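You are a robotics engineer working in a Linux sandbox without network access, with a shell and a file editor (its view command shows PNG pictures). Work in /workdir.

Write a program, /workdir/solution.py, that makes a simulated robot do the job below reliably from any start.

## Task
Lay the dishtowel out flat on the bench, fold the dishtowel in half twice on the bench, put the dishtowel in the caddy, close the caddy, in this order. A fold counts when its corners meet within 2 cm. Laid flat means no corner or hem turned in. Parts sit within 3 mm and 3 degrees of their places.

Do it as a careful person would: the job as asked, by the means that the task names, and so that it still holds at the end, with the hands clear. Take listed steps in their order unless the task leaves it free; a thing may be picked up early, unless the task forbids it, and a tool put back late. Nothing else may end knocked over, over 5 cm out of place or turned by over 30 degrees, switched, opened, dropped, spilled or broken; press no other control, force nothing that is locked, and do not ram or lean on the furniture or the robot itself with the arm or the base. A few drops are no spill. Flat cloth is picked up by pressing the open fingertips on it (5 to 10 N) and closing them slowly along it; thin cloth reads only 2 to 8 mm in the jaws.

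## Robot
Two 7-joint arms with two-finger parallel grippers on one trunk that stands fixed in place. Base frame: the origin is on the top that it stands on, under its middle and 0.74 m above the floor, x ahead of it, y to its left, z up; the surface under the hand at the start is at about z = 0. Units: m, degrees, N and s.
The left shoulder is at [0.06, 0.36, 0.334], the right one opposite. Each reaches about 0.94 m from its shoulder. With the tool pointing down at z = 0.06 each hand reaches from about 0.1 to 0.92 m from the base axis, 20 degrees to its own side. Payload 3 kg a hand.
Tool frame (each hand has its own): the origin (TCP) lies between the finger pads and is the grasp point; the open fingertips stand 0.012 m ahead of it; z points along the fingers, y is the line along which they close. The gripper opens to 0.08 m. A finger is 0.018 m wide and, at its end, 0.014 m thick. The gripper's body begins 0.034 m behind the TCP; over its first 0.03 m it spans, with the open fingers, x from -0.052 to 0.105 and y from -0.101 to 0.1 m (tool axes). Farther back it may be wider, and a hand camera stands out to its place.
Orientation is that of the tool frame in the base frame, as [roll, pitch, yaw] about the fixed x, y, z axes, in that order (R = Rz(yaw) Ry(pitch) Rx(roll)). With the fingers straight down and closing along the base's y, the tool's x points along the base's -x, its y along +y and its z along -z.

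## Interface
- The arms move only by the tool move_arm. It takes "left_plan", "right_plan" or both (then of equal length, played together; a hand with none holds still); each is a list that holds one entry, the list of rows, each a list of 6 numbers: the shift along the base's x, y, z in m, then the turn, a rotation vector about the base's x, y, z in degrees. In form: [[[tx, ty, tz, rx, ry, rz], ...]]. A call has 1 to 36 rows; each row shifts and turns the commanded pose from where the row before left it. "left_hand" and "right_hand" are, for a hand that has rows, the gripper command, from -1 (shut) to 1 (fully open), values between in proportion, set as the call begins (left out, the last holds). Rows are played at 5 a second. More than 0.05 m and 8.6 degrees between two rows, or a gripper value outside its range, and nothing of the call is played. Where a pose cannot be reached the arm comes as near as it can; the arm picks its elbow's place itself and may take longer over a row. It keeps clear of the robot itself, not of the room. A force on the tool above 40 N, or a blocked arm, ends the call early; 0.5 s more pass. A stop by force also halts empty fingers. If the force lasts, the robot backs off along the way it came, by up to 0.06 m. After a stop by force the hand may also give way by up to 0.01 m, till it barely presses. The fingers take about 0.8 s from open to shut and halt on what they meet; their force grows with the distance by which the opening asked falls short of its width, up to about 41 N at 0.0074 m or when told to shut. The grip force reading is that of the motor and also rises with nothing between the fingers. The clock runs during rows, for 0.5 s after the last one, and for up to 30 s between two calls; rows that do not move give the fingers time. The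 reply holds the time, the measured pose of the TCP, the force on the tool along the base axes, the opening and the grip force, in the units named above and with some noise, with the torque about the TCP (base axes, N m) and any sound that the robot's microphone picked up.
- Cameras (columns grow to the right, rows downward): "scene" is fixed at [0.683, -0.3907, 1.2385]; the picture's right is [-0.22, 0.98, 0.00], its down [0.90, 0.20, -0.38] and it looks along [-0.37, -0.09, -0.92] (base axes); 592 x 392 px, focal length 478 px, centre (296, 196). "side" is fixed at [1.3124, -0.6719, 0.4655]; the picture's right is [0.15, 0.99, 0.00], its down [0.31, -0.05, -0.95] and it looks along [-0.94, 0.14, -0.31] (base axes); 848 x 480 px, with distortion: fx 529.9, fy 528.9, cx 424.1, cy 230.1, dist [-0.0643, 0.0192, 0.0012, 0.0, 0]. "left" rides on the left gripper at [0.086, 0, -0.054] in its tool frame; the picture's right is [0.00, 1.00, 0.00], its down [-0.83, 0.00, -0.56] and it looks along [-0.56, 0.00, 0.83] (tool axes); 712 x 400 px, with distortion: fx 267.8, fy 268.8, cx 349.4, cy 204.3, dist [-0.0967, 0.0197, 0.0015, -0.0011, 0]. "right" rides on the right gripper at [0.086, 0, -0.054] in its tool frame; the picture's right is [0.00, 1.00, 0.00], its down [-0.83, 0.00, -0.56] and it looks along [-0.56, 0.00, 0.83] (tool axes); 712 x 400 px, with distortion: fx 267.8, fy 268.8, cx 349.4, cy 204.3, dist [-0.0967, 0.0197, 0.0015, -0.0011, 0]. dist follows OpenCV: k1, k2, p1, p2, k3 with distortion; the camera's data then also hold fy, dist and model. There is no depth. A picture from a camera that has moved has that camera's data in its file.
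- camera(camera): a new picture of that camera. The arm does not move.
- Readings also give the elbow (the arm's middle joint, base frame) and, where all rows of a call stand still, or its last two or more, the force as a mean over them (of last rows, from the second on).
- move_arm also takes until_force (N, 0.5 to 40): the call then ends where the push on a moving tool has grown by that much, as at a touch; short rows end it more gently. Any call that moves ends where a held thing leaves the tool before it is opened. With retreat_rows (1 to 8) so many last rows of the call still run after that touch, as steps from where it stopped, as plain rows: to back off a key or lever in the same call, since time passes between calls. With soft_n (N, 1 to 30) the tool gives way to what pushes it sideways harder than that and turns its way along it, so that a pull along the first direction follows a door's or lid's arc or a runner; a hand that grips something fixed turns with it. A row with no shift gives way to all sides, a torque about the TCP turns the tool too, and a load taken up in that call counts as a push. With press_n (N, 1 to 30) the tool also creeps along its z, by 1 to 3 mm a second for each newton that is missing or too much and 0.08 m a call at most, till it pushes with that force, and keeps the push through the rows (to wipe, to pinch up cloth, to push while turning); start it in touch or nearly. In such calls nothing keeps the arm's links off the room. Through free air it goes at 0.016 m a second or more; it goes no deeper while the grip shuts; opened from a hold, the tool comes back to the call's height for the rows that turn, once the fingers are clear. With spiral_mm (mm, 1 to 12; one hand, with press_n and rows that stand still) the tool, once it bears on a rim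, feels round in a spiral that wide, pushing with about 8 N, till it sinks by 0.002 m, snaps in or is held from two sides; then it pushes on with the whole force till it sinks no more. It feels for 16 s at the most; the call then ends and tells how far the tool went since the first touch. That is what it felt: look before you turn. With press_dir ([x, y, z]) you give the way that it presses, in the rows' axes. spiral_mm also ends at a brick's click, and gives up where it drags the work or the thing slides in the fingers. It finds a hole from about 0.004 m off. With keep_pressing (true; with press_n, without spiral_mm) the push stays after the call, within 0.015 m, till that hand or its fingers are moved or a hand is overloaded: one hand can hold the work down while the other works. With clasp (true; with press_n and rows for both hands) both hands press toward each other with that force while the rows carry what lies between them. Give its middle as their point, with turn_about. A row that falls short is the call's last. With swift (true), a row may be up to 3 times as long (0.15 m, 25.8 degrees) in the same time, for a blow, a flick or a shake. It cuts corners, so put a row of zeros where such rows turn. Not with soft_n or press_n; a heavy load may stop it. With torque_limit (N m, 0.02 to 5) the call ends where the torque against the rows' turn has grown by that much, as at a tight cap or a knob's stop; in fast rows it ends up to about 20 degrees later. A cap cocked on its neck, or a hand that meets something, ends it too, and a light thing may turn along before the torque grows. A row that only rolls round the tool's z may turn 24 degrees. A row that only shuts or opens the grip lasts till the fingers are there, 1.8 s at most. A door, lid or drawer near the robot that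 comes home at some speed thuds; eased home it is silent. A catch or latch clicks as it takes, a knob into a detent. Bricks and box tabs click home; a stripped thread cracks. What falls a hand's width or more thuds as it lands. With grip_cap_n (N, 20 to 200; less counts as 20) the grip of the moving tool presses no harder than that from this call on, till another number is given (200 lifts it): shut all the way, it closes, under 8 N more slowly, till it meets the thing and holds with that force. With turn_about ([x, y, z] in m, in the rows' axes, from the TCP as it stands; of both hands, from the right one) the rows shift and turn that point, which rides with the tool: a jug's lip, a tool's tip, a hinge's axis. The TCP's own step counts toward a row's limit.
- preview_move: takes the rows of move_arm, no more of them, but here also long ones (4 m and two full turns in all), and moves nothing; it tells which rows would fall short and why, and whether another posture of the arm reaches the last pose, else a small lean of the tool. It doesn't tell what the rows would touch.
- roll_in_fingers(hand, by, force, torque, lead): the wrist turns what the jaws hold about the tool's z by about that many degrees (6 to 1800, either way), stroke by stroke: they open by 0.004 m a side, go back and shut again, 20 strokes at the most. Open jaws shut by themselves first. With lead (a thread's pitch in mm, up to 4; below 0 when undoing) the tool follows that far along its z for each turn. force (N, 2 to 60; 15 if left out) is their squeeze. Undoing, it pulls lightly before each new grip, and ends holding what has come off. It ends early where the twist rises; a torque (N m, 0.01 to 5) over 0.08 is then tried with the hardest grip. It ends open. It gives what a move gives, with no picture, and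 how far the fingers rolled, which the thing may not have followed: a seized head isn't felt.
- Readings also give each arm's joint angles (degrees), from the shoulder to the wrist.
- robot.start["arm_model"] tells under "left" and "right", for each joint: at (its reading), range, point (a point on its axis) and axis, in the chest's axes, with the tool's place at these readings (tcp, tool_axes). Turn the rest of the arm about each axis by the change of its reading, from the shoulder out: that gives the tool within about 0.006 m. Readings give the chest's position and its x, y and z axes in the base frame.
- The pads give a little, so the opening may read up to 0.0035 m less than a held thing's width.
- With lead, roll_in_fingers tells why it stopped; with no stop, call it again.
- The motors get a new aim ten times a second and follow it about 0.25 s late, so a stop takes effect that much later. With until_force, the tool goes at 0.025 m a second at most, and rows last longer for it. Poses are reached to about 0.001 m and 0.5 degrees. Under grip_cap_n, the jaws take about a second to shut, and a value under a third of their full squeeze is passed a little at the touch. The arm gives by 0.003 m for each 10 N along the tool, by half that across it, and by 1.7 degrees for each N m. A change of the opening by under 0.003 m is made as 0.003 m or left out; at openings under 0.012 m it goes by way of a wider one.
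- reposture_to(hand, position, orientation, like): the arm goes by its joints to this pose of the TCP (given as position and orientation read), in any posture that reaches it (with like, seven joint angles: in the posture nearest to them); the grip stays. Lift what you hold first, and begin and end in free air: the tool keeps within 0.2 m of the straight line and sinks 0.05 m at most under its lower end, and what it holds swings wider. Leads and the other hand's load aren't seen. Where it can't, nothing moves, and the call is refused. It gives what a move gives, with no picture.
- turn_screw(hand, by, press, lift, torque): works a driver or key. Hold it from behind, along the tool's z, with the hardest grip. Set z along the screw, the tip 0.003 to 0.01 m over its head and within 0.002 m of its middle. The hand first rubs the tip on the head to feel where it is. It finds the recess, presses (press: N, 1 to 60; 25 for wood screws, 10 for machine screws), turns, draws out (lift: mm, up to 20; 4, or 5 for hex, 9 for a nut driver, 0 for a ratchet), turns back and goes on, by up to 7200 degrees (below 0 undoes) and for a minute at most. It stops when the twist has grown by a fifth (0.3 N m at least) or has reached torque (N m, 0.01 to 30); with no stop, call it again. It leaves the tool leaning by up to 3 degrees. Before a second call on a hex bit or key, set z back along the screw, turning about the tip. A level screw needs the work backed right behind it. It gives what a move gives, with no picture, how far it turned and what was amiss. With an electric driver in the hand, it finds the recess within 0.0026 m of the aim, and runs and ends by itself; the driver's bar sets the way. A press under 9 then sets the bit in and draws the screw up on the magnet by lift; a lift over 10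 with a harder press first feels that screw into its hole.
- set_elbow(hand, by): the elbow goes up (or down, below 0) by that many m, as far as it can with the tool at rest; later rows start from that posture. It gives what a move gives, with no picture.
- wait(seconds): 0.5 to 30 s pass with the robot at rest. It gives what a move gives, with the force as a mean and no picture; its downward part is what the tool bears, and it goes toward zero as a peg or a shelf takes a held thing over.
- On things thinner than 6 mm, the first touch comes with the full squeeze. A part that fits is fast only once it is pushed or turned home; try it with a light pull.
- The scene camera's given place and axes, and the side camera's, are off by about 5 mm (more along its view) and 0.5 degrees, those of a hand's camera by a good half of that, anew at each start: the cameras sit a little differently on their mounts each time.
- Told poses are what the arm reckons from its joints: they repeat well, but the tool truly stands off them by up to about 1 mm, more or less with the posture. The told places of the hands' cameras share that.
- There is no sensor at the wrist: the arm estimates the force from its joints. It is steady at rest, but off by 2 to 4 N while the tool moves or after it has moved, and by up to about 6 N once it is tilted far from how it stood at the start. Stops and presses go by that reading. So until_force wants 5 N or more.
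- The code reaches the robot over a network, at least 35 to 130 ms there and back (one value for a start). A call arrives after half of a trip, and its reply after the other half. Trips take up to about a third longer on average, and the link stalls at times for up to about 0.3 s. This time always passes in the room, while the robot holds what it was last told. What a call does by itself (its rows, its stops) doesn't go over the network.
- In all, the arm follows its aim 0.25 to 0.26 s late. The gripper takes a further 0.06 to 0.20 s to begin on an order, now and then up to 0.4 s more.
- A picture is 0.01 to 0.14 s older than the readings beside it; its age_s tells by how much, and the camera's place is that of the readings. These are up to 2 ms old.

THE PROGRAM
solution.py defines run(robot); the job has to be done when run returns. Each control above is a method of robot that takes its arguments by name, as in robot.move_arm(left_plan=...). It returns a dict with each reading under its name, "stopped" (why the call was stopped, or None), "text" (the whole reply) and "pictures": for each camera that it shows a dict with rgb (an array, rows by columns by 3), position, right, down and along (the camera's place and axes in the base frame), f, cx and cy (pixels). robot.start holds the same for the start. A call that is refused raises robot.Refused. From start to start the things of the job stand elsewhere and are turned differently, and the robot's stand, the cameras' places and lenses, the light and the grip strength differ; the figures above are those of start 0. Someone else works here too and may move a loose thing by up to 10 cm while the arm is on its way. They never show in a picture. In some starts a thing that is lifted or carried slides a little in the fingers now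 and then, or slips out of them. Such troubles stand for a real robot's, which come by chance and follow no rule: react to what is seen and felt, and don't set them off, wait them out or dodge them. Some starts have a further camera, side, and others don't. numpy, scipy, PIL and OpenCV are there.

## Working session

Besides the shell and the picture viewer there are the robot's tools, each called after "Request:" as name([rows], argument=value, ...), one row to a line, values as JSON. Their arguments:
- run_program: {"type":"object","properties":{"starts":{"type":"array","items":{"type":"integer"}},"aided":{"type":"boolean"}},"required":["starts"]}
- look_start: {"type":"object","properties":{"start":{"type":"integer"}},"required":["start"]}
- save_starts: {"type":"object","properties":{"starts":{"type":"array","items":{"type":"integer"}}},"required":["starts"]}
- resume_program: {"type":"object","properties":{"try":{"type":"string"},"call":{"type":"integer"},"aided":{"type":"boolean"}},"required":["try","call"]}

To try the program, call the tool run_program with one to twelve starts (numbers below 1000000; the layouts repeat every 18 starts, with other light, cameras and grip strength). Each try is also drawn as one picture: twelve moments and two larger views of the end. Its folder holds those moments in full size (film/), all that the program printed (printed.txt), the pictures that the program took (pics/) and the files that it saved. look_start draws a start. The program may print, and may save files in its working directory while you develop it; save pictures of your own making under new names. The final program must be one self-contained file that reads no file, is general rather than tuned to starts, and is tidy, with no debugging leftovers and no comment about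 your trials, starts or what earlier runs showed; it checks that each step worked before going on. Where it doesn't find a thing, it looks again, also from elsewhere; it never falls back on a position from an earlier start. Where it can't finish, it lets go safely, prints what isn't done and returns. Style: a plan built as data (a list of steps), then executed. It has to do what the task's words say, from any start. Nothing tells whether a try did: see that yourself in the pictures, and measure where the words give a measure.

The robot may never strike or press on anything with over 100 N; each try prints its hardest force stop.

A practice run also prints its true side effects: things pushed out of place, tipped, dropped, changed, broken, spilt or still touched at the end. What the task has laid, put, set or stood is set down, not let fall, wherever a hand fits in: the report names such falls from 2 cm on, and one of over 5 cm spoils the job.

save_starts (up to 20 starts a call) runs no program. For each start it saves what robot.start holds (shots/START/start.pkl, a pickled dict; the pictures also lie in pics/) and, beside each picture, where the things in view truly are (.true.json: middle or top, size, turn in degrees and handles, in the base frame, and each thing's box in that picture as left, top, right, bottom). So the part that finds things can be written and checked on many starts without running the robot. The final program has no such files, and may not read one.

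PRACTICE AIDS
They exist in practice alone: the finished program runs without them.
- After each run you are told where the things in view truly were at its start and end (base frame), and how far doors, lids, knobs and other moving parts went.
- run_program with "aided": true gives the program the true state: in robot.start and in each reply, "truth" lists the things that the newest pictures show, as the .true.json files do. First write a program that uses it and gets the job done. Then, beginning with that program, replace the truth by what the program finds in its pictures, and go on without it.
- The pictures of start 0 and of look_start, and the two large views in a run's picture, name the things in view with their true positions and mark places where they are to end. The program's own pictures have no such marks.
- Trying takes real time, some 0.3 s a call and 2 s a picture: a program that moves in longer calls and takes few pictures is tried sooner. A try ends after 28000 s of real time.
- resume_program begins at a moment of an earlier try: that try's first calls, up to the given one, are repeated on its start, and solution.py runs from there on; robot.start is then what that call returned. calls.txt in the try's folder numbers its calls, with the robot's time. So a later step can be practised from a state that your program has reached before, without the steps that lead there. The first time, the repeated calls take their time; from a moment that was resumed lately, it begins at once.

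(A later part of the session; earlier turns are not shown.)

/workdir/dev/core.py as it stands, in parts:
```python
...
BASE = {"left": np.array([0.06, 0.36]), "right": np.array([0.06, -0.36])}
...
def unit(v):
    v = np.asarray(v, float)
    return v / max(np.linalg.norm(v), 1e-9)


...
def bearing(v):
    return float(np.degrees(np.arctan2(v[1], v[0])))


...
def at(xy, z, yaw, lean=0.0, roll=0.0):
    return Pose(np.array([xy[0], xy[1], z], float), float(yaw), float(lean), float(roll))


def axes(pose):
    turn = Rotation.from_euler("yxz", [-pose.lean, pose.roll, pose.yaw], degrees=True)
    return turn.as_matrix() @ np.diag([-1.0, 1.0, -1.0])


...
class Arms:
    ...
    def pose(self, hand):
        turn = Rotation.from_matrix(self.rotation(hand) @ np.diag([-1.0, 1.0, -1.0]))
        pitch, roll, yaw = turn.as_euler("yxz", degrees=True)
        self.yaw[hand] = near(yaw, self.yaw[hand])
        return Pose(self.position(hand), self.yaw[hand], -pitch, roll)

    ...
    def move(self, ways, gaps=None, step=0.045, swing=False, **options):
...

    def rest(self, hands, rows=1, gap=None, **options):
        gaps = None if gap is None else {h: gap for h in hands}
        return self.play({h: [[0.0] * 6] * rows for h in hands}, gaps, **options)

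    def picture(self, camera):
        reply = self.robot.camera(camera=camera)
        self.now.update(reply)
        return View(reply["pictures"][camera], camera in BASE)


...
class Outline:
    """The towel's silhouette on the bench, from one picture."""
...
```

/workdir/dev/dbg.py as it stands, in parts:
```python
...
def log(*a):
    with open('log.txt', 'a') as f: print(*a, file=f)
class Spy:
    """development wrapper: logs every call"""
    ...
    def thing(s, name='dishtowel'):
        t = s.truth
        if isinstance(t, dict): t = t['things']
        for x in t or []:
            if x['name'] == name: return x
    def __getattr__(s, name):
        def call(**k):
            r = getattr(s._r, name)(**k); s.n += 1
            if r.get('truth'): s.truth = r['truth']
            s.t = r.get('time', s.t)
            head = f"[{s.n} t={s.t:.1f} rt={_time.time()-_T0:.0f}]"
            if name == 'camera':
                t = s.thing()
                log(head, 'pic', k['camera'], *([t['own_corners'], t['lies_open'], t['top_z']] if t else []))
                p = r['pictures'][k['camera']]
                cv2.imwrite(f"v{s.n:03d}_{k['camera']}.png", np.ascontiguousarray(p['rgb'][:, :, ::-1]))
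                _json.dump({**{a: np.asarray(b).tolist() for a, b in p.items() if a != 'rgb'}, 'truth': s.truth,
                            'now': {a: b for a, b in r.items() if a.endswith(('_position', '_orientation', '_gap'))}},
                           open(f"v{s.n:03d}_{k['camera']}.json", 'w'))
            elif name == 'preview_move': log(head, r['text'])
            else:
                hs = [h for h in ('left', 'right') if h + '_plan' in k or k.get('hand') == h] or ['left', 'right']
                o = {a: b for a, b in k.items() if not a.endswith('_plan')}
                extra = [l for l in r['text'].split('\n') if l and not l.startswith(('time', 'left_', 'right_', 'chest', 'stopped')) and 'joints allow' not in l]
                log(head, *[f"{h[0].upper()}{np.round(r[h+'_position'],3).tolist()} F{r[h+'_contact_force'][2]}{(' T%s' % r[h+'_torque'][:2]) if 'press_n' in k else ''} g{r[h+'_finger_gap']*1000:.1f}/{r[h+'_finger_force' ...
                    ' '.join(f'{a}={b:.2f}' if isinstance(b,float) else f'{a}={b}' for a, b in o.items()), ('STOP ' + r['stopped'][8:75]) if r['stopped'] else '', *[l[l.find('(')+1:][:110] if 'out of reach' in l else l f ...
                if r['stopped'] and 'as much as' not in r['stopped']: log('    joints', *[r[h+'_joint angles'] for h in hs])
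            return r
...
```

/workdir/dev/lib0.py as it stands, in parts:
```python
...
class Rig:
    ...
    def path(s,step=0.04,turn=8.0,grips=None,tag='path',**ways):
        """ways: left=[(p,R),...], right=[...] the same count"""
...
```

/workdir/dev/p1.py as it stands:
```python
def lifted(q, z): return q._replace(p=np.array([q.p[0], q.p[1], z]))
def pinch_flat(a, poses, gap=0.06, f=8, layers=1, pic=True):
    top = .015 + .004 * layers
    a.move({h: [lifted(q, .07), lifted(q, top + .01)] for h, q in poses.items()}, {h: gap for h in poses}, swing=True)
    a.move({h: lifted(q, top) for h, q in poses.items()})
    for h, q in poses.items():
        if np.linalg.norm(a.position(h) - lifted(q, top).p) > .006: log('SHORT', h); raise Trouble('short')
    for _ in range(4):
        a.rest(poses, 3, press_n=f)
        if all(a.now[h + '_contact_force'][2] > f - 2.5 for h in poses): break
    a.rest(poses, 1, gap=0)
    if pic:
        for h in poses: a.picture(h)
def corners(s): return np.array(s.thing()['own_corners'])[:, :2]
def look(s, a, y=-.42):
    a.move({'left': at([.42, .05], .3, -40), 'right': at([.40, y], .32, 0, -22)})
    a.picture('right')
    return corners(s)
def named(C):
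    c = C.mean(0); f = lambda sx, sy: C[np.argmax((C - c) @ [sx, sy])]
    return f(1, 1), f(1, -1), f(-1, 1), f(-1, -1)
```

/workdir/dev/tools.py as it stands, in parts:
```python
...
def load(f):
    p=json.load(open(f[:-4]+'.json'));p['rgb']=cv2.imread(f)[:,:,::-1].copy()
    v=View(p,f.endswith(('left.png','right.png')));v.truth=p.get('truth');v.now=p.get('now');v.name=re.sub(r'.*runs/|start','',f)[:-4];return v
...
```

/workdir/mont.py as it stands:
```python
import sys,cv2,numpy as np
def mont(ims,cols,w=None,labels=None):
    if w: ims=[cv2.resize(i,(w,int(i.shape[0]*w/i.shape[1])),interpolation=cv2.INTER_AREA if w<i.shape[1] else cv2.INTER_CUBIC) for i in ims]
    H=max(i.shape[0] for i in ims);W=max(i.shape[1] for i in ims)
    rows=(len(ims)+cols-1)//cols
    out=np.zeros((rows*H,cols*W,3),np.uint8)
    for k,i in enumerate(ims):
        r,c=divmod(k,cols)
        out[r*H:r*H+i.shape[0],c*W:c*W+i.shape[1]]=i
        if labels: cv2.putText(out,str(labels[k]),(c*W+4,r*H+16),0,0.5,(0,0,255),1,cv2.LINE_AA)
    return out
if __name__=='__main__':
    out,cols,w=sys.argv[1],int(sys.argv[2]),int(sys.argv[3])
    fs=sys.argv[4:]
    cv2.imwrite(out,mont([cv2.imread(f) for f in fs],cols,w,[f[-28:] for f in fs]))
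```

View /workdir/m1.png

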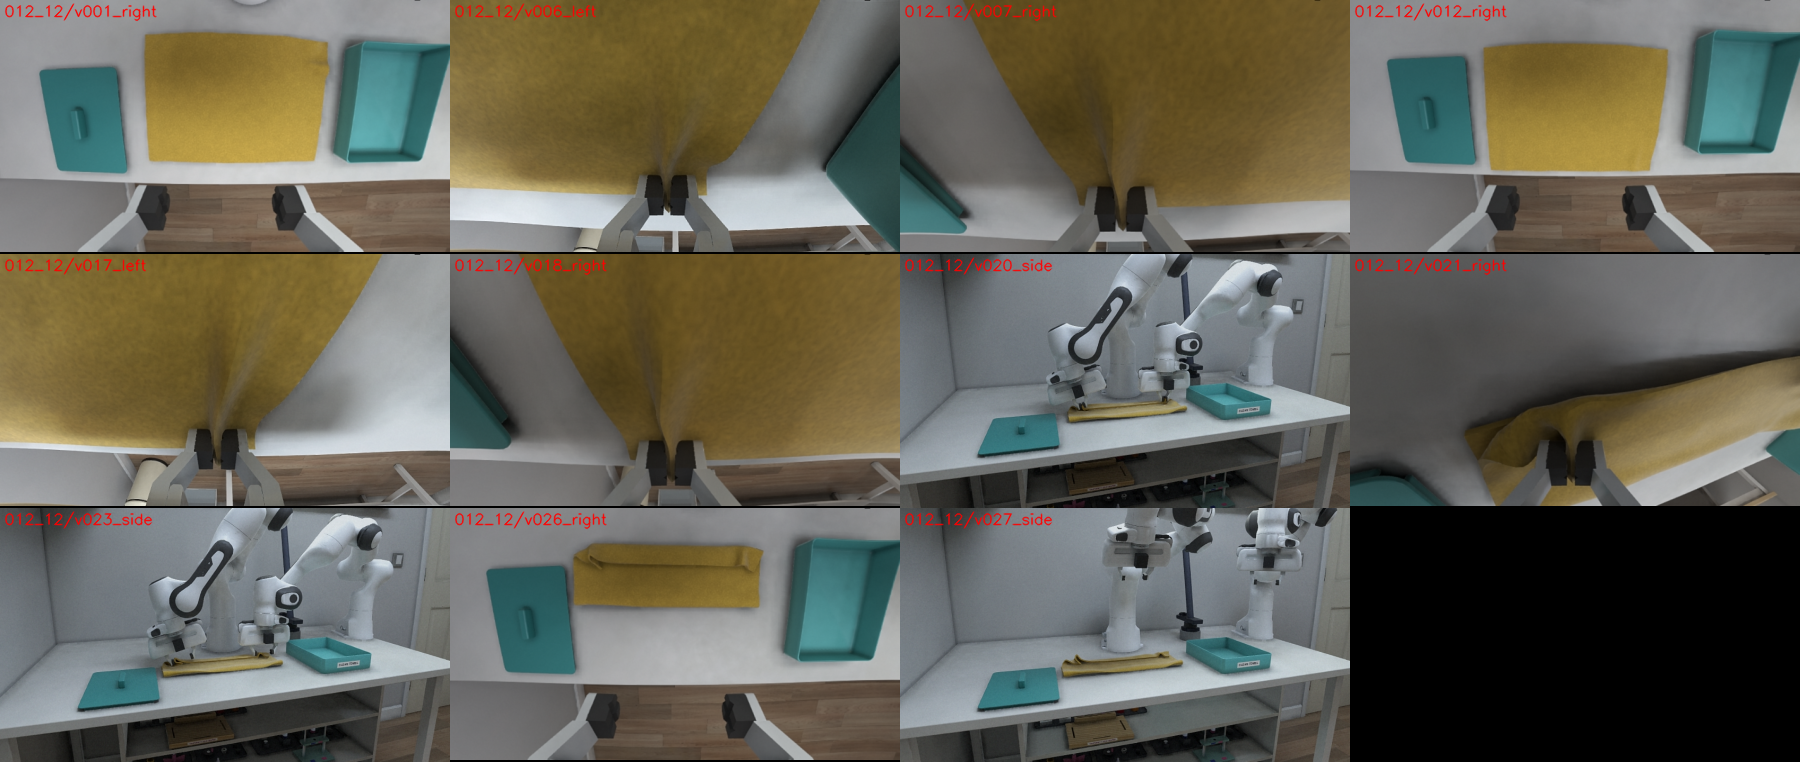

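```bash
cd /workdir; cat > dev/e5.py <<'E'
def run(robot):
    s = Spy(robot); a = Arms(s); a.yaw['left'] = -40
    a.picture('right')
    FL, FR, BL, BR = named(corners(s))
    l, r = (FL + BL) / 2, (FR + BR) / 2; u = unit(l - r); yaw = bearing(-u)
    l, r = l - .015 * u, r + .015 * u
    pinch_flat(a, {'left': at(l, 0, yaw, -10), 'right': at(r, 0, yaw)})
    d = np.linalg.norm(l - r)
    way = [(.40, .1), (.46, .19), (.48, .19), (.45, .14), (.38, .07), (.31, .035)]
    a.move({'left': [at([x, -.23], z, -90, -10) for x, z in way[:3]], 'right': [at([x, -.23 - d], z, -90) for x, z in way[:3]]}, step=.03)
    a.picture('side'); a.picture('left')
    a.move({'left': [at([x, -.23], z, -90, -10) for x, z in way[3:]], 'right': [at([x, -.23 - d], z, -90) for x, z in way[3:]]}, step=.02)
    a.picture('side'); a.picture('left')
    a.rest(['left', 'right'], 1, gap=.06)
    a.move({h: lifted(a.pose(h), .1) for h in BASE})
    C = look(s, a); a.picture('side')
    o = Outline(a.picture('right'))
    c = o.centre; u = unit(C[C[:, 1] > c[1]].mean(0) - C[C[:, 1] < c[1]].mean(0))
    c = c + u * ((C.mean(0) - c) @ u); yaw = bearing(u) - 90
    pinch_flat(a, {'right': at(c, 0, yaw)}, gap=.07, layers=2)
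    way = [(c[1], .12), (-.33, .24), (-.30, .24), (-.34, .18), (-.43, .09), (-.54, .04)]
    a.move({'right': [at([.38, y], z, 0) for y, z in way[:3]]}, step=.03)
    a.picture('side')
    a.move({'right': [at([.38, y], z, 0) for y, z in way[3:]]}, step=.02)
    a.picture('side')
    a.rest(['right'], 1, gap=.07)
    a.move({'right': lifted(a.pose('right'), .1)})
    look(s, a); a.picture('side')
E
cat dev/core.py dev/dbg.py dev/p1.py dev/e5.py > solution.py
```

```text
(no output)
```

Request:
resume_program(try="runs/012_start12", call=84, aided=true)

```text
start 12: the program ran to its end; ended at 186 s after 33 calls; force stops 0; side effects: none; picture: runs/013_start12/film.png
truly, at the start (base frame, m): dishtowel middle [0.055, -0.812, 0.019], its own corners [[0.084, -0.898, 0.003], [0.165, -0.741, 0.003], [-0.03, -0.714, 0.003], [-0.026, -0.953, 0.003]], 32% lying open; bench top [0.152, -0.335, 0.0], turned 90.0 degrees; towel box top [0.342, -0.04, 0.004], turned 90.0 degrees; caddy lid middle [0.388, -0.76, 0.018], turned 90.0 degrees; caddy middle [0.342, -0.04, 0.028], turned 90.0 degrees
truly, at the end (base frame, m): dishtowel middle [0.389, -0.469, 0.017], its own corners [[0.329, -0.354, 0.004], [0.355, -0.378, 0.003], [0.463, -0.374, 0.004], [0.445, -0.359, 0.005]], 28% lying open; bench top [0.152, -0.335, 0.0], turned 90.0 degrees; towel box top [0.342, -0.04, 0.004], turned 90.0 degrees; caddy lid middle [0.388, -0.76, 0.018], turned 90.0 degrees; caddy middle [0.342, -0.04, 0.028], turned 90.0 degrees
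```

```bash
cd /workdir; ./lg 013_start12; python3 -c "
import sys;sys.path.insert(0,'dev')
from tools import *
V=[load(f) for f in sorted(glob.glob('runs/013*/v*.png'))[1:]]
cv2.imwrite('m1.png',mont([v.rgb[100:340,200:626,::-1] if 'side' in v.name else v.rgb[:,:,::-1] for v in V],4,450,[v.name for v in V]))"
```

```text
[1 t=149.0] pic right [[0.244,-0.205,0.004],[0.242,-0.616,0.004],[0.534,-0.625,0.003],[0.534,-0.221,0.003]] 1.0 0.01
[2 t=152.1] L[0.418,-0.124,0.153] F-0.5 g59.5/0 R[0.403,-0.542,0.153] F-0.8 g60.0/0  row 8: the arm would meet the other arm; short by 0.011 m and 2.0 degrees)
[3 t=153.6] L[0.388,-0.228,0.019] F-0.3 g59.5/0 R[0.388,-0.605,0.019] F-0.2 g60.0/0  
[4 t=154.9] L[0.389,-0.228,0.017] F8.4 T[0.0,-0.06] g59.5/0 R[0.388,-0.605,0.016] F7.9 T[-0.03,0.12] g60.0/0 press_n=8 
[5 t=157.1] L[0.389,-0.228,0.017] F10.1 g4.7/44 R[0.388,-0.606,0.016] F8.6 g6.7/27 
[6 t=157.1] pic left [[0.271,-0.205,0.003],[0.269,-0.62,0.004],[0.507,-0.629,0.003],[0.511,-0.213,0.003]] 0.87 0.025
[7 t=157.1] pic right [[0.271,-0.205,0.003],[0.269,-0.62,0.004],[0.507,-0.629,0.003],[0.511,-0.213,0.003]] 0.87 0.025
[8 t=158.5] L[0.393,-0.227,0.045] F-1.8 g4.5/44 R[0.395,-0.606,0.069] F-1.0 g6.7/27   row 2: the arm would meet the other arm; short by 0.023 m and 0.0 degrees)
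[9 t=158.5] pic side [[0.283,-0.211,0.004],[0.296,-0.623,0.004],[0.494,-0.634,0.003],[0.509,-0.217,0.003]] 0.77 0.071
[10 t=158.5] pic left [[0.283,-0.211,0.004],[0.296,-0.623,0.004],[0.494,-0.634,0.003],[0.509,-0.217,0.003]] 0.77 0.071
[11 t=160.5] L[0.413,-0.228,0.078] F-0.7 g4.5/44 R[0.424,-0.607,0.105] F-1.6 g6.7/27   row 3: the arm would meet the other arm; short by 0.016 m and 0.0 degrees)
[12 t=160.5] pic side [[0.323,-0.217,0.003],[0.362,-0.628,0.003],[0.49,-0.636,0.003],[0.508,-0.219,0.003]] 0.59 0.106
[13 t=160.5] pic left [[0.323,-0.217,0.003],[0.362,-0.628,0.003],[0.49,-0.636,0.003],[0.508,-0.219,0.003]] 0.59 0.106
[14 t=162.2] L[0.413,-0.228,0.078] F-0.6 g60.2/0 R[0.424,-0.607,0.104] F-1.1 g59.7/0 
[15 t=163.1] L[0.413,-0.228,0.08] F-0.4 g60.2/0 R[0.424,-0.607,0.1] F-0.7 g59.7/0   row 1: the arm would meet the other arm; short by 0.02 m and 0.0 degrees)
[16 t=166.1] L[0.42,0.05,0.299] F-1.0 g60.2/0 R[0.399,-0.42,0.32] F-0.4 g59.7/0  
[17 t=166.1] pic right [[0.32,-0.219,0.003],[0.354,-0.627,0.004],[0.496,-0.634,0.003],[0.51,-0.22,0.003]] 0.6 0.04
[18 t=166.1] pic side [[0.32,-0.219,0.003],[0.354,-0.627,0.004],[0.496,-0.634,0.003],[0.51,-0.22,0.003]] 0.6 0.04
[19 t=166.1] pic right [[0.32,-0.219,0.003],[0.354,-0.627,0.004],[0.496,-0.634,0.003],[0.51,-0.22,0.003]] 0.6 0.04
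[20 t=168.7] R[0.423,-0.425,0.033] F0.6 g69.8/0 
[21 t=169.6] R[0.423,-0.425,0.024] F5.7 g69.5/0  
[22 t=170.8] R[0.423,-0.425,0.024] F6.4 T[-0.14,0.07] g69.5/0 press_n=8 
[23 t=174.0] R[0.422,-0.426,0.024] F4.0 g11.5/44 
[24 t=174.0] pic right [[0.329,-0.236,0.004],[0.358,-0.615,0.004],[0.493,-0.612,0.003],[0.506,-0.245,0.003]] 0.53 0.045
[25 t=177.1] R[0.38,-0.3,0.238] F-1.7 g11.5/44  
[26 t=177.1] pic side [[0.342,-0.303,0.016],[0.363,-0.312,0.025],[0.463,-0.291,0.035],[0.444,-0.285,0.029]] 0.11 0.258
[27 t=181.5] R[0.38,-0.54,0.04] F1.0 g11.5/43  
[28 t=181.5] pic side [[0.331,-0.355,0.003],[0.356,-0.379,0.003],[0.462,-0.377,0.003],[0.445,-0.362,0.003]] 0.25 0.063
[29 t=183.1] R[0.38,-0.54,0.04] F0.3 g70.0/0 
[30 t=184.2] R[0.38,-0.54,0.101] F-0.2 g70.0/0  
[31 t=186.0] L[0.42,0.05,0.3] F-1.7 g60.2/0 R[0.399,-0.42,0.32] F-1.6 g70.0/0  
[32 t=186.0] pic right [[0.329,-0.354,0.004],[0.355,-0.378,0.003],[0.463,-0.374,0.004],[0.445,-0.359,0.005]] 0.28 0.048
[33 t=186.0] pic side [[0.329,-0.354,0.004],[0.355,-0.378,0.003],[0.463,-0.374,0.004],[0.445,-0.359,0.005]] 0.28 0.048
```

View /workdir/m1.png

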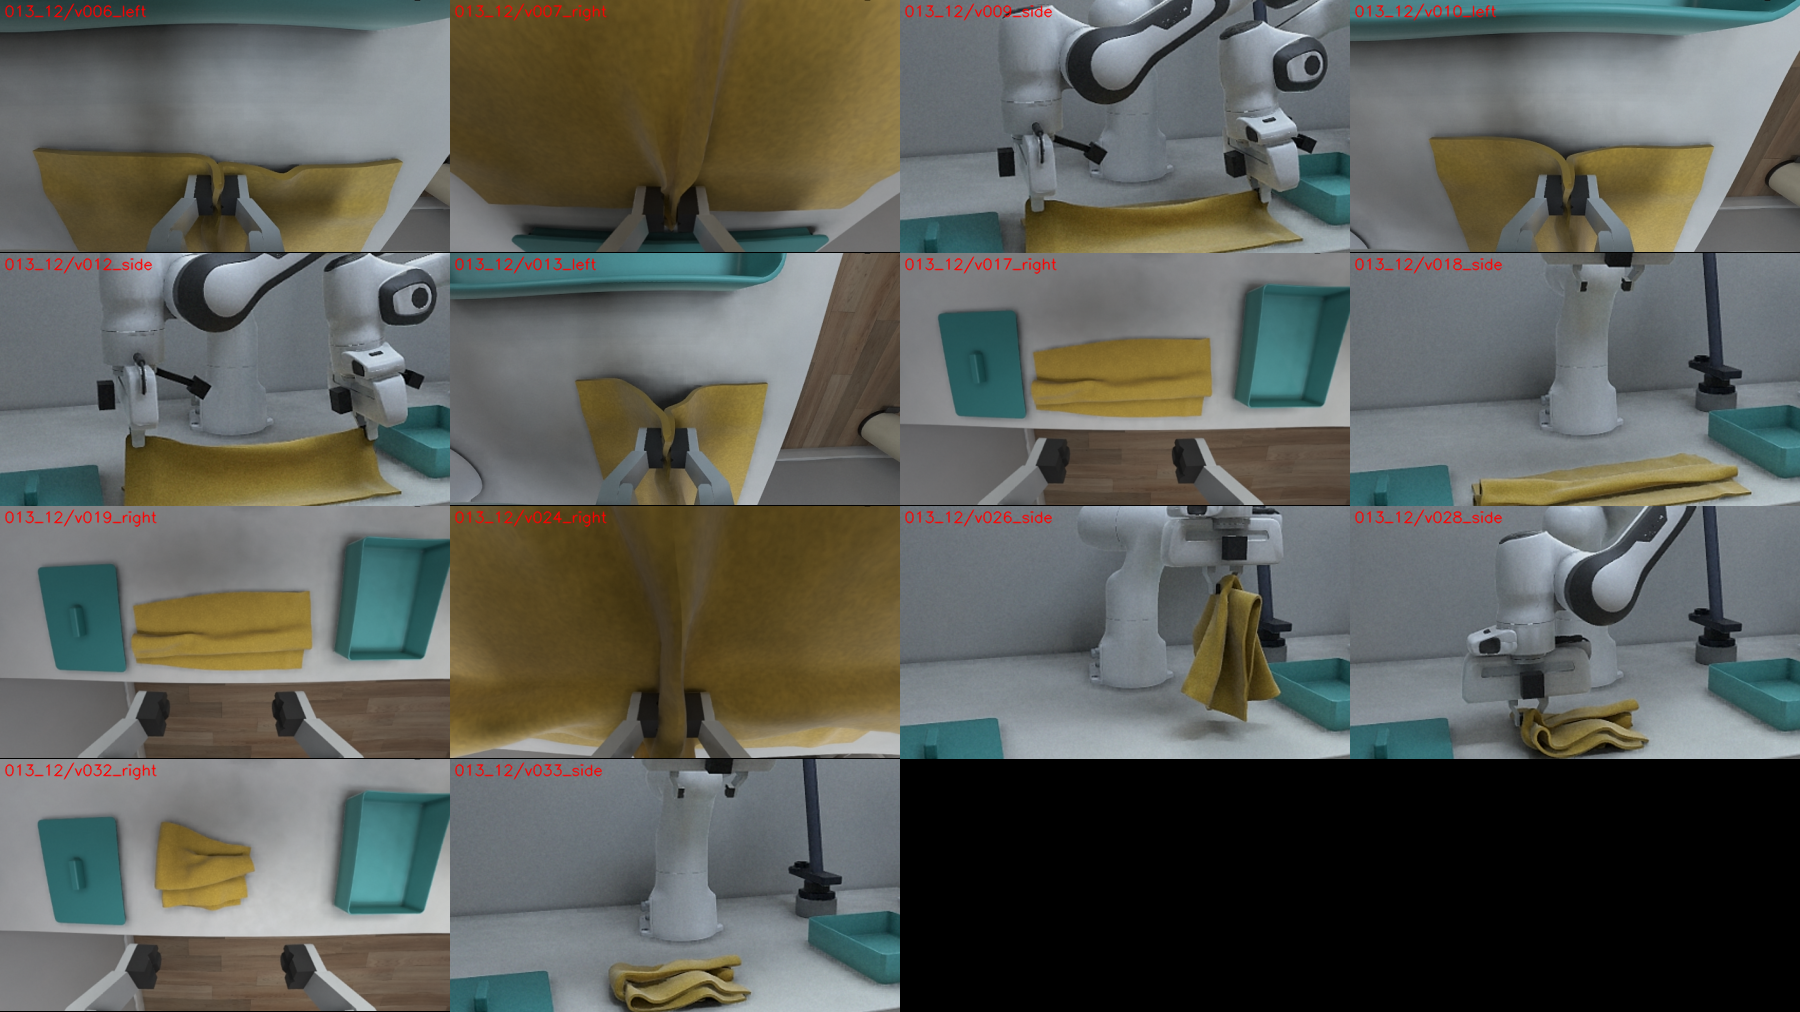

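```bash
cd /workdir; python3 - <<'E'
s=open('dev/dbg.py').read()
s=s.replace('''/{r[h+'_finger_force']:.0f}"''','''/{r[h+'_finger_force']:.0f} j{r[h+'_joint angles'][2]:.0f}"''')
s=s.replace("o = {a: b for a, b in k.items() if not a.endswith('_plan')}","o = {a: b for a, b in k.items() if not a.endswith('_plan') and a not in ('position', 'orientation', 'like')}")
open('dev/dbg.py','w').write(s)
s=open('dev/core.py').read()
s=s.replace('''    def rest(self''','''    def reposture(self, hand, pose):
        """Goes to a pose in free air with the elbow straight above the line from shoulder to hand."""
        azimuth = bearing(pose.p[:2] - BASE[hand])
        side = 1 if hand == "right" else -1
        like = [side * azimuth, 10, 0, 115, 0, 55, side * (azimuth - pose.yaw)]
        orientation = Rotation.from_matrix(axes(pose)).as_euler("xyz", degrees=True)
        self.now.update(self.robot.reposture_to(hand=hand, position=pose.p.tolist(), orientation=orientation.tolist(),
                                                like=[float(j) for j in like]))
        self.yaw[hand] = pose.yaw

    def rest(self''')
open('dev/core.py','w').write(s)
s=open('dev/e5.py').read()
s=s.replace("    a.picture('right')\n    FL","    a.picture('right')\n    log(a.now['right_joint angles'], a.now['right_elbow'])\n    a.reposture('right', at([.4, -.55], .2, -90))\n    log(a.now['right_joint angles'], a.now['right_elbow'])\n    FL",1)
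open('dev/e5.py','w').write(s)
E
cat dev/core.py dev/dbg.py dev/p1.py dev/e5.py > solution.py
```

```text
(no output)
```

Request:
resume_program(try="runs/012_start12", call=84, aided=true)

```text
start 12: the program ran to its end; ended at 193 s after 34 calls; force stops 0; side effects: none; picture: runs/014_start12/film.png
truly, at the start (base frame, m): dishtowel middle [0.055, -0.812, 0.019], its own corners [[0.084, -0.898, 0.003], [0.165, -0.741, 0.003], [-0.03, -0.714, 0.003], [-0.026, -0.953, 0.003]], 32% lying open; bench top [0.152, -0.335, 0.0], turned 90.0 degrees; towel box top [0.342, -0.04, 0.004], turned 90.0 degrees; caddy lid middle [0.388, -0.76, 0.018], turned 90.0 degrees; caddy middle [0.342, -0.04, 0.028], turned 90.0 degrees
truly, at the end (base frame, m): dishtowel middle [0.379, -0.464, 0.014], its own corners [[0.425, -0.331, 0.003], [0.437, -0.377, 0.006], [0.451, -0.391, 0.004], [0.443, -0.359, 0.012]], 27% lying open; bench top [0.152, -0.335, 0.0], turned 90.0 degrees; towel box top [0.342, -0.04, 0.004], turned 90.0 degrees; caddy lid middle [0.388, -0.76, 0.018], turned 90.0 degrees; caddy middle [0.342, -0.04, 0.028], turned 90.0 degrees
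```

```bash
cd /workdir; ./lg 014_start12; python3 -c "
import sys;sys.path.insert(0,'dev')
from tools import *
V=[load(f) for f in sorted(glob.glob('runs/014*/v*.png'))[1:]]
cv2.imwrite('m1.png',mont([v.rgb[100:340,200:626,::-1] if 'side' in v.name else v.rgb[:,:,::-1] for v in V],4,450,[v.name for v in V]))"
```

```text
[1 t=149.0] pic right [[0.244,-0.205,0.004],[0.242,-0.616,0.004],[0.534,-0.625,0.003],[0.534,-0.221,0.003]] 1.0 0.01
[93.3,59.0,-116.1,137.1,34.3,97.4,-48.9] [0.119,-0.104,0.528]
[2 t=154.6] R[0.4,-0.55,0.2] F-0.1 g60.0/0 j20 hand=right 
[-47.8,-15.0,19.7,156.5,8.3,38.1,54.6] [0.0759,-0.336,0.6588]
[3 t=157.4] L[0.389,-0.228,0.028] F-0.5 g59.5/0 j38 R[0.388,-0.606,0.029] F0.0 g60.0/0 j8 
[4 t=158.2] L[0.39,-0.229,0.02] F0.1 g59.5/0 j37 R[0.388,-0.605,0.019] F1.1 g60.0/0 j6  
[5 t=159.4] L[0.39,-0.228,0.017] F7.8 T[-0.18,-0.04] g59.5/1 j37 R[0.388,-0.606,0.017] F6.3 T[0.16,0.17] g60.0/0 j6 press_n=8 
[6 t=161.7] L[0.391,-0.228,0.017] F7.2 g7.0/28 j37 R[0.388,-0.606,0.017] F5.8 g6.5/28 j5 
[7 t=161.7] pic left [[0.27,-0.205,0.004],[0.269,-0.619,0.004],[0.508,-0.627,0.003],[0.51,-0.21,0.003]] 0.87 0.017
[8 t=161.7] pic right [[0.27,-0.205,0.004],[0.269,-0.619,0.004],[0.508,-0.627,0.003],[0.51,-0.21,0.003]] 0.87 0.017
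[9 t=164.2] L[0.478,-0.229,0.186] F-0.8 g7.0/28 j39 R[0.48,-0.607,0.188] F-2.0 g6.5/28 j20  
[10 t=164.2] pic side [[0.472,-0.206,0.053],[0.47,-0.619,0.057],[0.481,-0.627,0.055],[0.479,-0.212,0.051]] 0.12 0.188
[11 t=164.2] pic left [[0.462,-0.206,0.053],[0.473,-0.62,0.057],[0.484,-0.628,0.055],[0.469,-0.212,0.052]] 0.12 0.188
[12 t=167.6] L[0.311,-0.229,0.034] F1.2 g7.0/28 j40 R[0.31,-0.607,0.035] F0.5 g6.5/28 j5  
[13 t=167.6] pic side [[0.415,-0.204,0.003],[0.416,-0.622,0.003],[0.426,-0.628,0.008],[0.424,-0.211,0.008]] 0.46 0.035
[14 t=167.6] pic left [[0.415,-0.204,0.003],[0.416,-0.622,0.003],[0.426,-0.628,0.008],[0.424,-0.211,0.008]] 0.46 0.035
[15 t=169.2] L[0.311,-0.229,0.034] F1.2 g60.2/0 j40 R[0.311,-0.607,0.035] F0.5 g59.7/0 j5 
[16 t=170.2] L[0.312,-0.23,0.101] F-0.2 g60.2/0 j43 R[0.31,-0.607,0.101] F-1.0 g59.7/0 j20  
[17 t=173.3] L[0.418,0.05,0.3] F-0.2 g60.2/0 j48 R[0.4,-0.42,0.32] F-1.1 g59.7/0 j25  
[18 t=173.3] pic right [[0.415,-0.205,0.003],[0.417,-0.622,0.003],[0.427,-0.628,0.008],[0.424,-0.211,0.008]] 0.51 0.026
[19 t=173.3] pic side [[0.415,-0.205,0.003],[0.417,-0.622,0.003],[0.427,-0.628,0.008],[0.424,-0.211,0.008]] 0.51 0.026
[20 t=173.3] pic right [[0.415,-0.205,0.003],[0.417,-0.622,0.003],[0.427,-0.628,0.008],[0.424,-0.211,0.008]] 0.51 0.026
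[21 t=176.3] R[0.36,-0.417,0.033] F0.7 g69.8/0 j-1 
[22 t=177.2] R[0.359,-0.418,0.023] F0.3 g69.8/0 j-7  
[23 t=178.4] R[0.359,-0.417,0.019] F5.8 T[-0.22,-0.23] g69.8/0 j-7 press_n=8 
[24 t=180.8] R[0.359,-0.417,0.019] F5.0 g7.5/31 j-7 
[25 t=180.8] pic right [[0.416,-0.223,0.003],[0.419,-0.595,0.003],[0.428,-0.6,0.008],[0.424,-0.231,0.009]] 0.44 0.041
[26 t=183.9] R[0.38,-0.3,0.238] F-0.8 g7.5/31 j38  
[27 t=183.9] pic side [[0.441,-0.292,0.015],[0.443,-0.322,0.046],[0.451,-0.338,0.048],[0.451,-0.289,0.045]] 0.08 0.253
[28 t=188.3] R[0.38,-0.54,0.041] F-0.5 g7.5/31 j17  
[29 t=188.3] pic side [[0.425,-0.331,0.003],[0.437,-0.377,0.006],[0.451,-0.391,0.004],[0.443,-0.359,0.012]] 0.25 0.055
[30 t=189.9] R[0.38,-0.54,0.041] F-0.5 g70.3/0 j17 
[31 t=190.9] R[0.379,-0.54,0.1] F-1.1 g70.3/0 j39  
[32 t=192.8] L[0.42,0.05,0.3] F-0.1 g60.2/0 j49 R[0.4,-0.42,0.32] F-0.4 g70.3/0 j43  
[33 t=192.8] pic right [[0.425,-0.331,0.003],[0.437,-0.377,0.006],[0.451,-0.391,0.004],[0.443,-0.359,0.012]] 0.27 0.039
[34 t=192.8] pic side [[0.425,-0.331,0.003],[0.437,-0.377,0.006],[0.451,-0.391,0.004],[0.443,-0.359,0.012]] 0.27 0.039
```

View /workdir/m1.png

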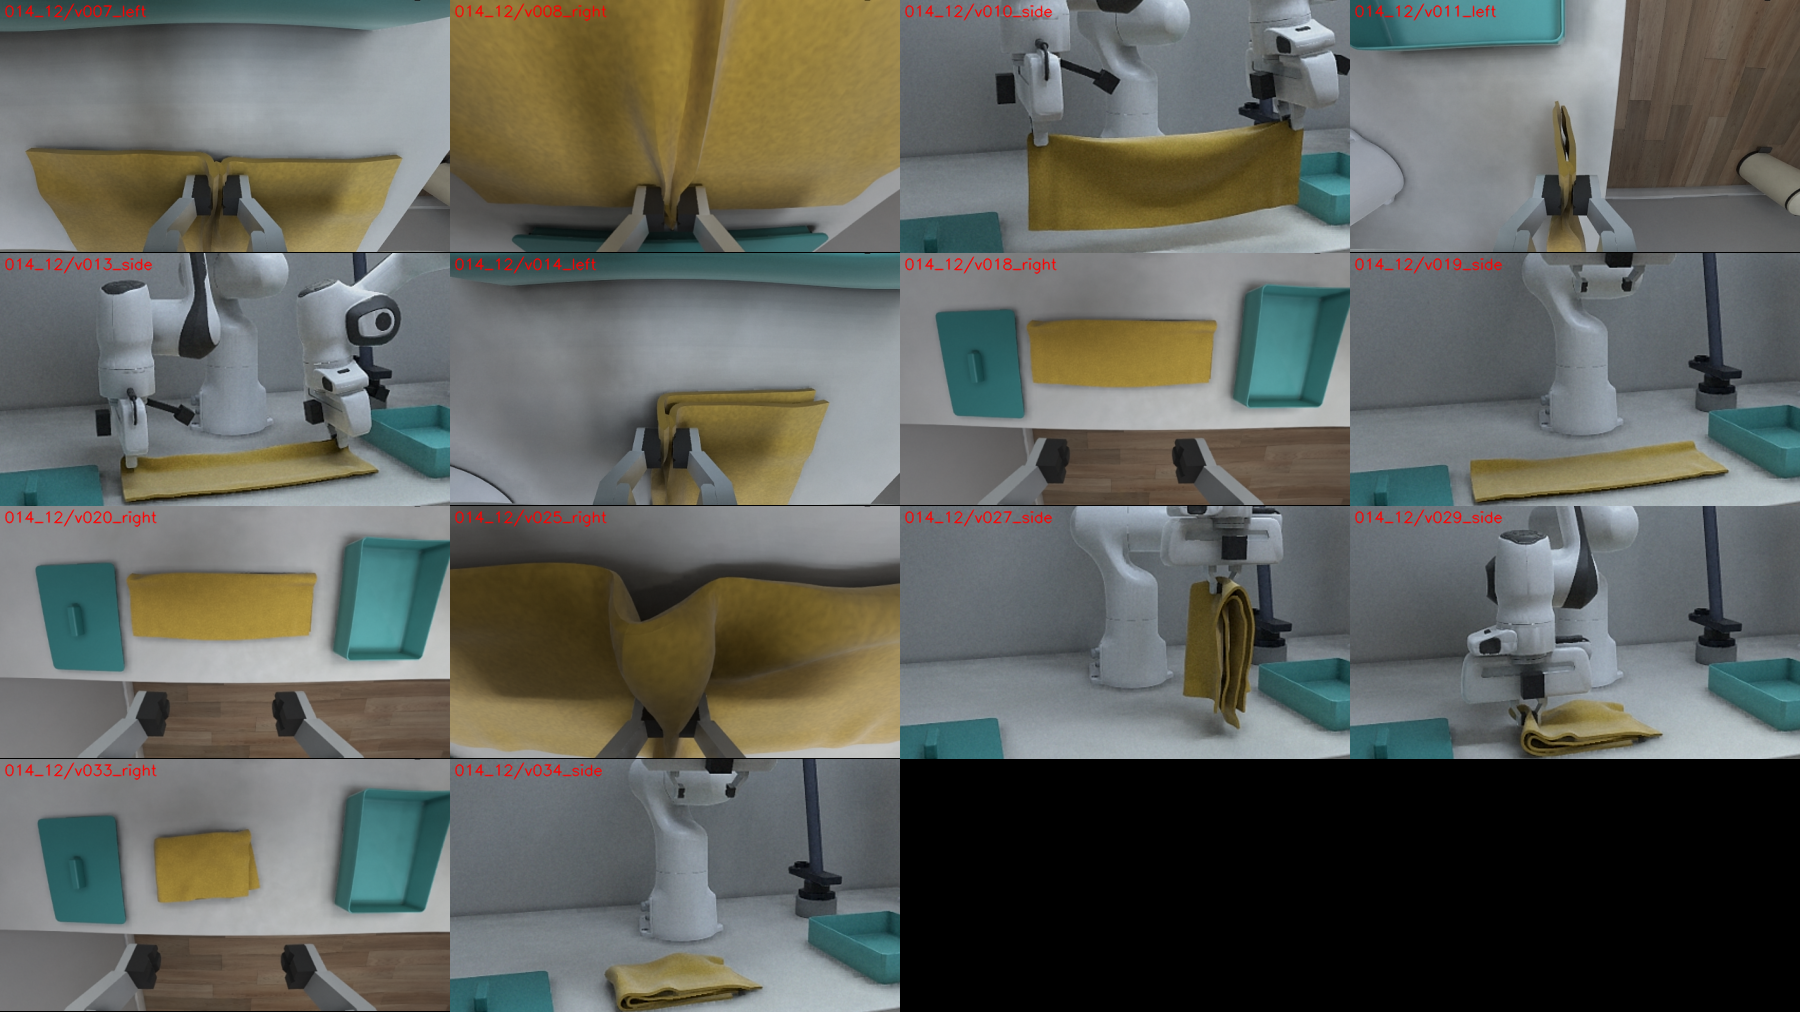

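```bash
cd /workdir; sed -i "s/^START = .*/&\nRUN = int((_re.findall(r'runs.(\\\\d+)', _os.getcwd()) or [0])[0])/" dev/dbg.py; grep -n "^RUN" dev/dbg.py; cat > dev/e5.py <<'E'
def spread(s):
    C = np.array(s.thing()['own_corners'])
    log('SPREAD %.0f' % (1000 * np.linalg.norm(C[:, None] - C, axis=2).max()), ((C - C.mean(0)) * 1000).round().astype(int).tolist())
def run(robot):
    s = Spy(robot); a = Arms(s); a.yaw['left'] = -40
    gap, f, dx, slow = [(.08, 8, 0, 0), (.08, 16, 0, 0), (.08, 8, .025, 1)][RUN - 15]
    o = Outline(a.picture('right')); C = corners(s)
    c = o.centre; u = unit(C[C[:, 1] > c[1]].mean(0) - C[C[:, 1] < c[1]].mean(0))
    c = c + u * ((C.mean(0) - c) @ u + .008) + [dx, 0]; yaw = bearing(u) - 90
    q = at(c, 0, yaw)
    a.move({'right': [lifted(q, .07), lifted(q, .03)]}, {'right': gap})
    a.move({'right': lifted(q, .022)})
    a.rest(['right'], 6, press_n=f)
    a.rest(['right'], 1, gap=0, **(dict(press_n=f) if slow else {}))
    a.picture('right'); a.picture('side')
    way = [(c[1], .12), (-.33, .24), (-.30, .24), (-.34, .18), (-.43, .09), (-.54, .04)]
    a.move({'right': [at([.40, y], z, 0) for y, z in way[:3]]}, step=.03)
    a.picture('side'); spread(s)
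    a.move({'right': [at([.40, y], z, 0) for y, z in way[3:]]}, step=.03)
    a.rest(['right'], 1, gap=.07)
    a.move({'right': [lifted(a.pose('right'), .1), at([.42, -.45], .2, 0, -22)]})
    a.picture('right'); spread(s)
E
cat dev/core.py dev/dbg.py dev/p1.py dev/e5.py > solution.py
```

```text
5:RUN = int((_re.findall(r'runs.(\d+)', _os.getcwd()) or [0])[0])
```

Request:
resume_program(try="runs/014_start12", call=102, aided=true)

```text
start 12: the program ran to its end; ended at 192 s after 13 calls; force stops 0; side effects: none; picture: runs/015_start12/film.png
truly, at the start (base frame, m): dishtowel middle [0.055, -0.812, 0.019], its own corners [[0.084, -0.898, 0.003], [0.165, -0.741, 0.003], [-0.03, -0.714, 0.003], [-0.026, -0.953, 0.003]], 32% lying open; bench top [0.152, -0.335, 0.0], turned 90.0 degrees; towel box top [0.342, -0.04, 0.004], turned 90.0 degrees; caddy lid middle [0.388, -0.76, 0.018], turned 90.0 degrees; caddy middle [0.342, -0.04, 0.028], turned 90.0 degrees
truly, at the end (base frame, m): dishtowel middle [0.398, -0.475, 0.014], its own corners [[0.457, -0.364, 0.009], [0.451, -0.379, 0.008], [0.466, -0.393, 0.003], [0.47, -0.369, 0.016]], 26% lying open; bench top [0.152, -0.335, 0.0], turned 90.0 degrees; towel box top [0.342, -0.04, 0.004], turned 90.0 degrees; caddy lid middle [0.388, -0.76, 0.018], turned 90.0 degrees; caddy middle [0.342, -0.04, 0.028], turned 90.0 degrees
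```

Request:
resume_program(try="runs/014_start12", call=102, aided=true)

```text
start 12: the program ran to its end; ended at 194 s after 13 calls; force stops 0; side effects: none; picture: runs/016_start12/film.png
truly, at the start (base frame, m): dishtowel middle [0.055, -0.812, 0.019], its own corners [[0.084, -0.898, 0.003], [0.165, -0.741, 0.003], [-0.03, -0.714, 0.003], [-0.026, -0.953, 0.003]], 32% lying open; bench top [0.152, -0.335, 0.0], turned 90.0 degrees; towel box top [0.342, -0.04, 0.004], turned 90.0 degrees; caddy lid middle [0.388, -0.76, 0.018], turned 90.0 degrees; caddy middle [0.342, -0.04, 0.028], turned 90.0 degrees
truly, at the end (base frame, m): dishtowel middle [0.402, -0.477, 0.012], its own corners [[0.478, -0.372, 0.003], [0.447, -0.373, 0.003], [0.471, -0.398, 0.003], [0.481, -0.374, 0.009]], 27% lying open; bench top [0.152, -0.335, 0.0], turned 90.0 degrees; towel box top [0.342, -0.04, 0.004], turned 90.0 degrees; caddy lid middle [0.388, -0.76, 0.018], turned 90.0 degrees; caddy middle [0.342, -0.04, 0.028], turned 90.0 degrees
```

Request:
resume_program(try="runs/014_start12", call=102, aided=true)

```text
start 12: the program ran to its end; ended at 192 s after 13 calls; force stops 0; side effects: none; picture: runs/017_start12/film.png
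truly, at the start (base frame, m): dishtowel middle [0.055, -0.812, 0.019], its own corners [[0.084, -0.898, 0.003], [0.165, -0.741, 0.003], [-0.03, -0.714, 0.003], [-0.026, -0.953, 0.003]], 32% lying open; bench top [0.152, -0.335, 0.0], turned 90.0 degrees; towel box top [0.342, -0.04, 0.004], turned 90.0 degrees; caddy lid middle [0.388, -0.76, 0.018], turned 90.0 degrees; caddy middle [0.342, -0.04, 0.028], turned 90.0 degrees
truly, at the end (base frame, m): dishtowel middle [0.387, -0.471, 0.014], its own corners [[0.458, -0.368, 0.009], [0.455, -0.377, 0.006], [0.473, -0.402, 0.005], [0.465, -0.378, 0.017]], 26% lying open; bench top [0.152, -0.335, 0.0], turned 90.0 degrees; towel box top [0.342, -0.04, 0.004], turned 90.0 degrees; caddy lid middle [0.388, -0.76, 0.018], turned 90.0 degrees; caddy middle [0.342, -0.04, 0.028], turned 90.0 degrees
```

```bash
cd /workdir; for r in 015 016 017; do ./lg ${r}_start12 | sed -n '4,6p;8,10p;15p'; done; cat >> dev/tools.py <<'E'
def strip(pat,cols=4,w=450,skip=0,crop=(100,340,200,626)):
    V=[load(f) for d in sorted(glob.glob('/workdir/runs/'+pat)) for f in sorted(glob.glob(d+'/v*.png'))[skip:]]
    cv2.imwrite('/workdir/m1.png',mont([cv2.convertScaleAbs(v.rgb[crop[0]:crop[1],crop[2]:crop[3],::-1] if 'side' in v.name else v.rgb[:,:,::-1],alpha=1.3) for v in V],cols,w,[v.name for v in V]))
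E
python3 -c "
import sys;sys.path.insert(0,'dev')
from tools import *
strip('01[567]*',skip=1,crop=(170,340,280,582))"
```

```text
[4 t=178.9] R[0.359,-0.409,0.019] F7.6 T[0.06,0.17] g79.8/0 j-9 press_n=8 
[5 t=181.8] R[0.36,-0.409,0.019] F6.4 g9.7/44 j-9 
[6 t=181.8] pic right [[0.416,-0.231,0.003],[0.42,-0.588,0.003],[0.43,-0.594,0.008],[0.424,-0.238,0.008]] 0.42 0.047
[8 t=185.0] R[0.4,-0.3,0.237] F-0.8 g9.7/44 j36  
[9 t=185.0] pic side [[0.469,-0.287,0.047],[0.457,-0.32,0.042],[0.453,-0.349,0.044],[0.473,-0.282,0.06]] 0.08 0.253
SPREAD 72 [[6,23,-1],[-6,-11,-6],[-10,-39,-4],[10,28,12]]
SPREAD 31 [[-4,12,0],[-10,-3,-1],[5,-17,-6],[9,7,7]]
[4 t=178.9] R[0.359,-0.409,0.018] F15.9 T[-0.17,0.02] g79.8/0 j-10 press_n=16 
[5 t=182.4] R[0.359,-0.409,0.019] F15.8 g10.0/42 j-9 
[6 t=182.4] pic right [[0.417,-0.234,0.003],[0.422,-0.588,0.003],[0.431,-0.594,0.008],[0.425,-0.24,0.008]] 0.42 0.047
[8 t=185.5] R[0.399,-0.3,0.235] F-0.3 g9.7/42 j40  
[9 t=185.5] pic side [[0.473,-0.286,0.052],[0.442,-0.315,0.032],[0.469,-0.316,0.04],[0.473,-0.281,0.059]] 0.08 0.252
SPREAD 53 [[9,14,6],[-22,-16,-14],[5,-17,-6],[9,18,13]]
SPREAD 35 [[9,7,-2],[-22,6,-2],[2,-19,-2],[12,5,4]]
[4 t=178.9] R[0.384,-0.409,0.019] F8.9 T[0.01,0.09] g79.8/0 j0 press_n=8 
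[5 t=181.7] R[0.385,-0.409,0.019] F11.1 T[0.01,0.02] g8.8/42 j-1 press_n=8 
[6 t=181.7] pic right [[0.431,-0.24,0.003],[0.432,-0.583,0.003],[0.442,-0.588,0.008],[0.439,-0.248,0.008]] 0.43 0.043
[8 t=184.9] R[0.399,-0.299,0.238] F-1.3 g8.8/42 j37  
[9 t=184.9] pic side [[0.457,-0.275,0.051],[0.453,-0.304,0.045],[0.469,-0.321,0.053],[0.46,-0.273,0.068]] 0.08 0.259
SPREAD 51 [[-3,18,-3],[-7,-11,-9],[9,-28,-1],[0,20,14]]
SPREAD 37 [[-5,13,0],[-8,4,-3],[10,-21,-4],[2,3,8]]
```

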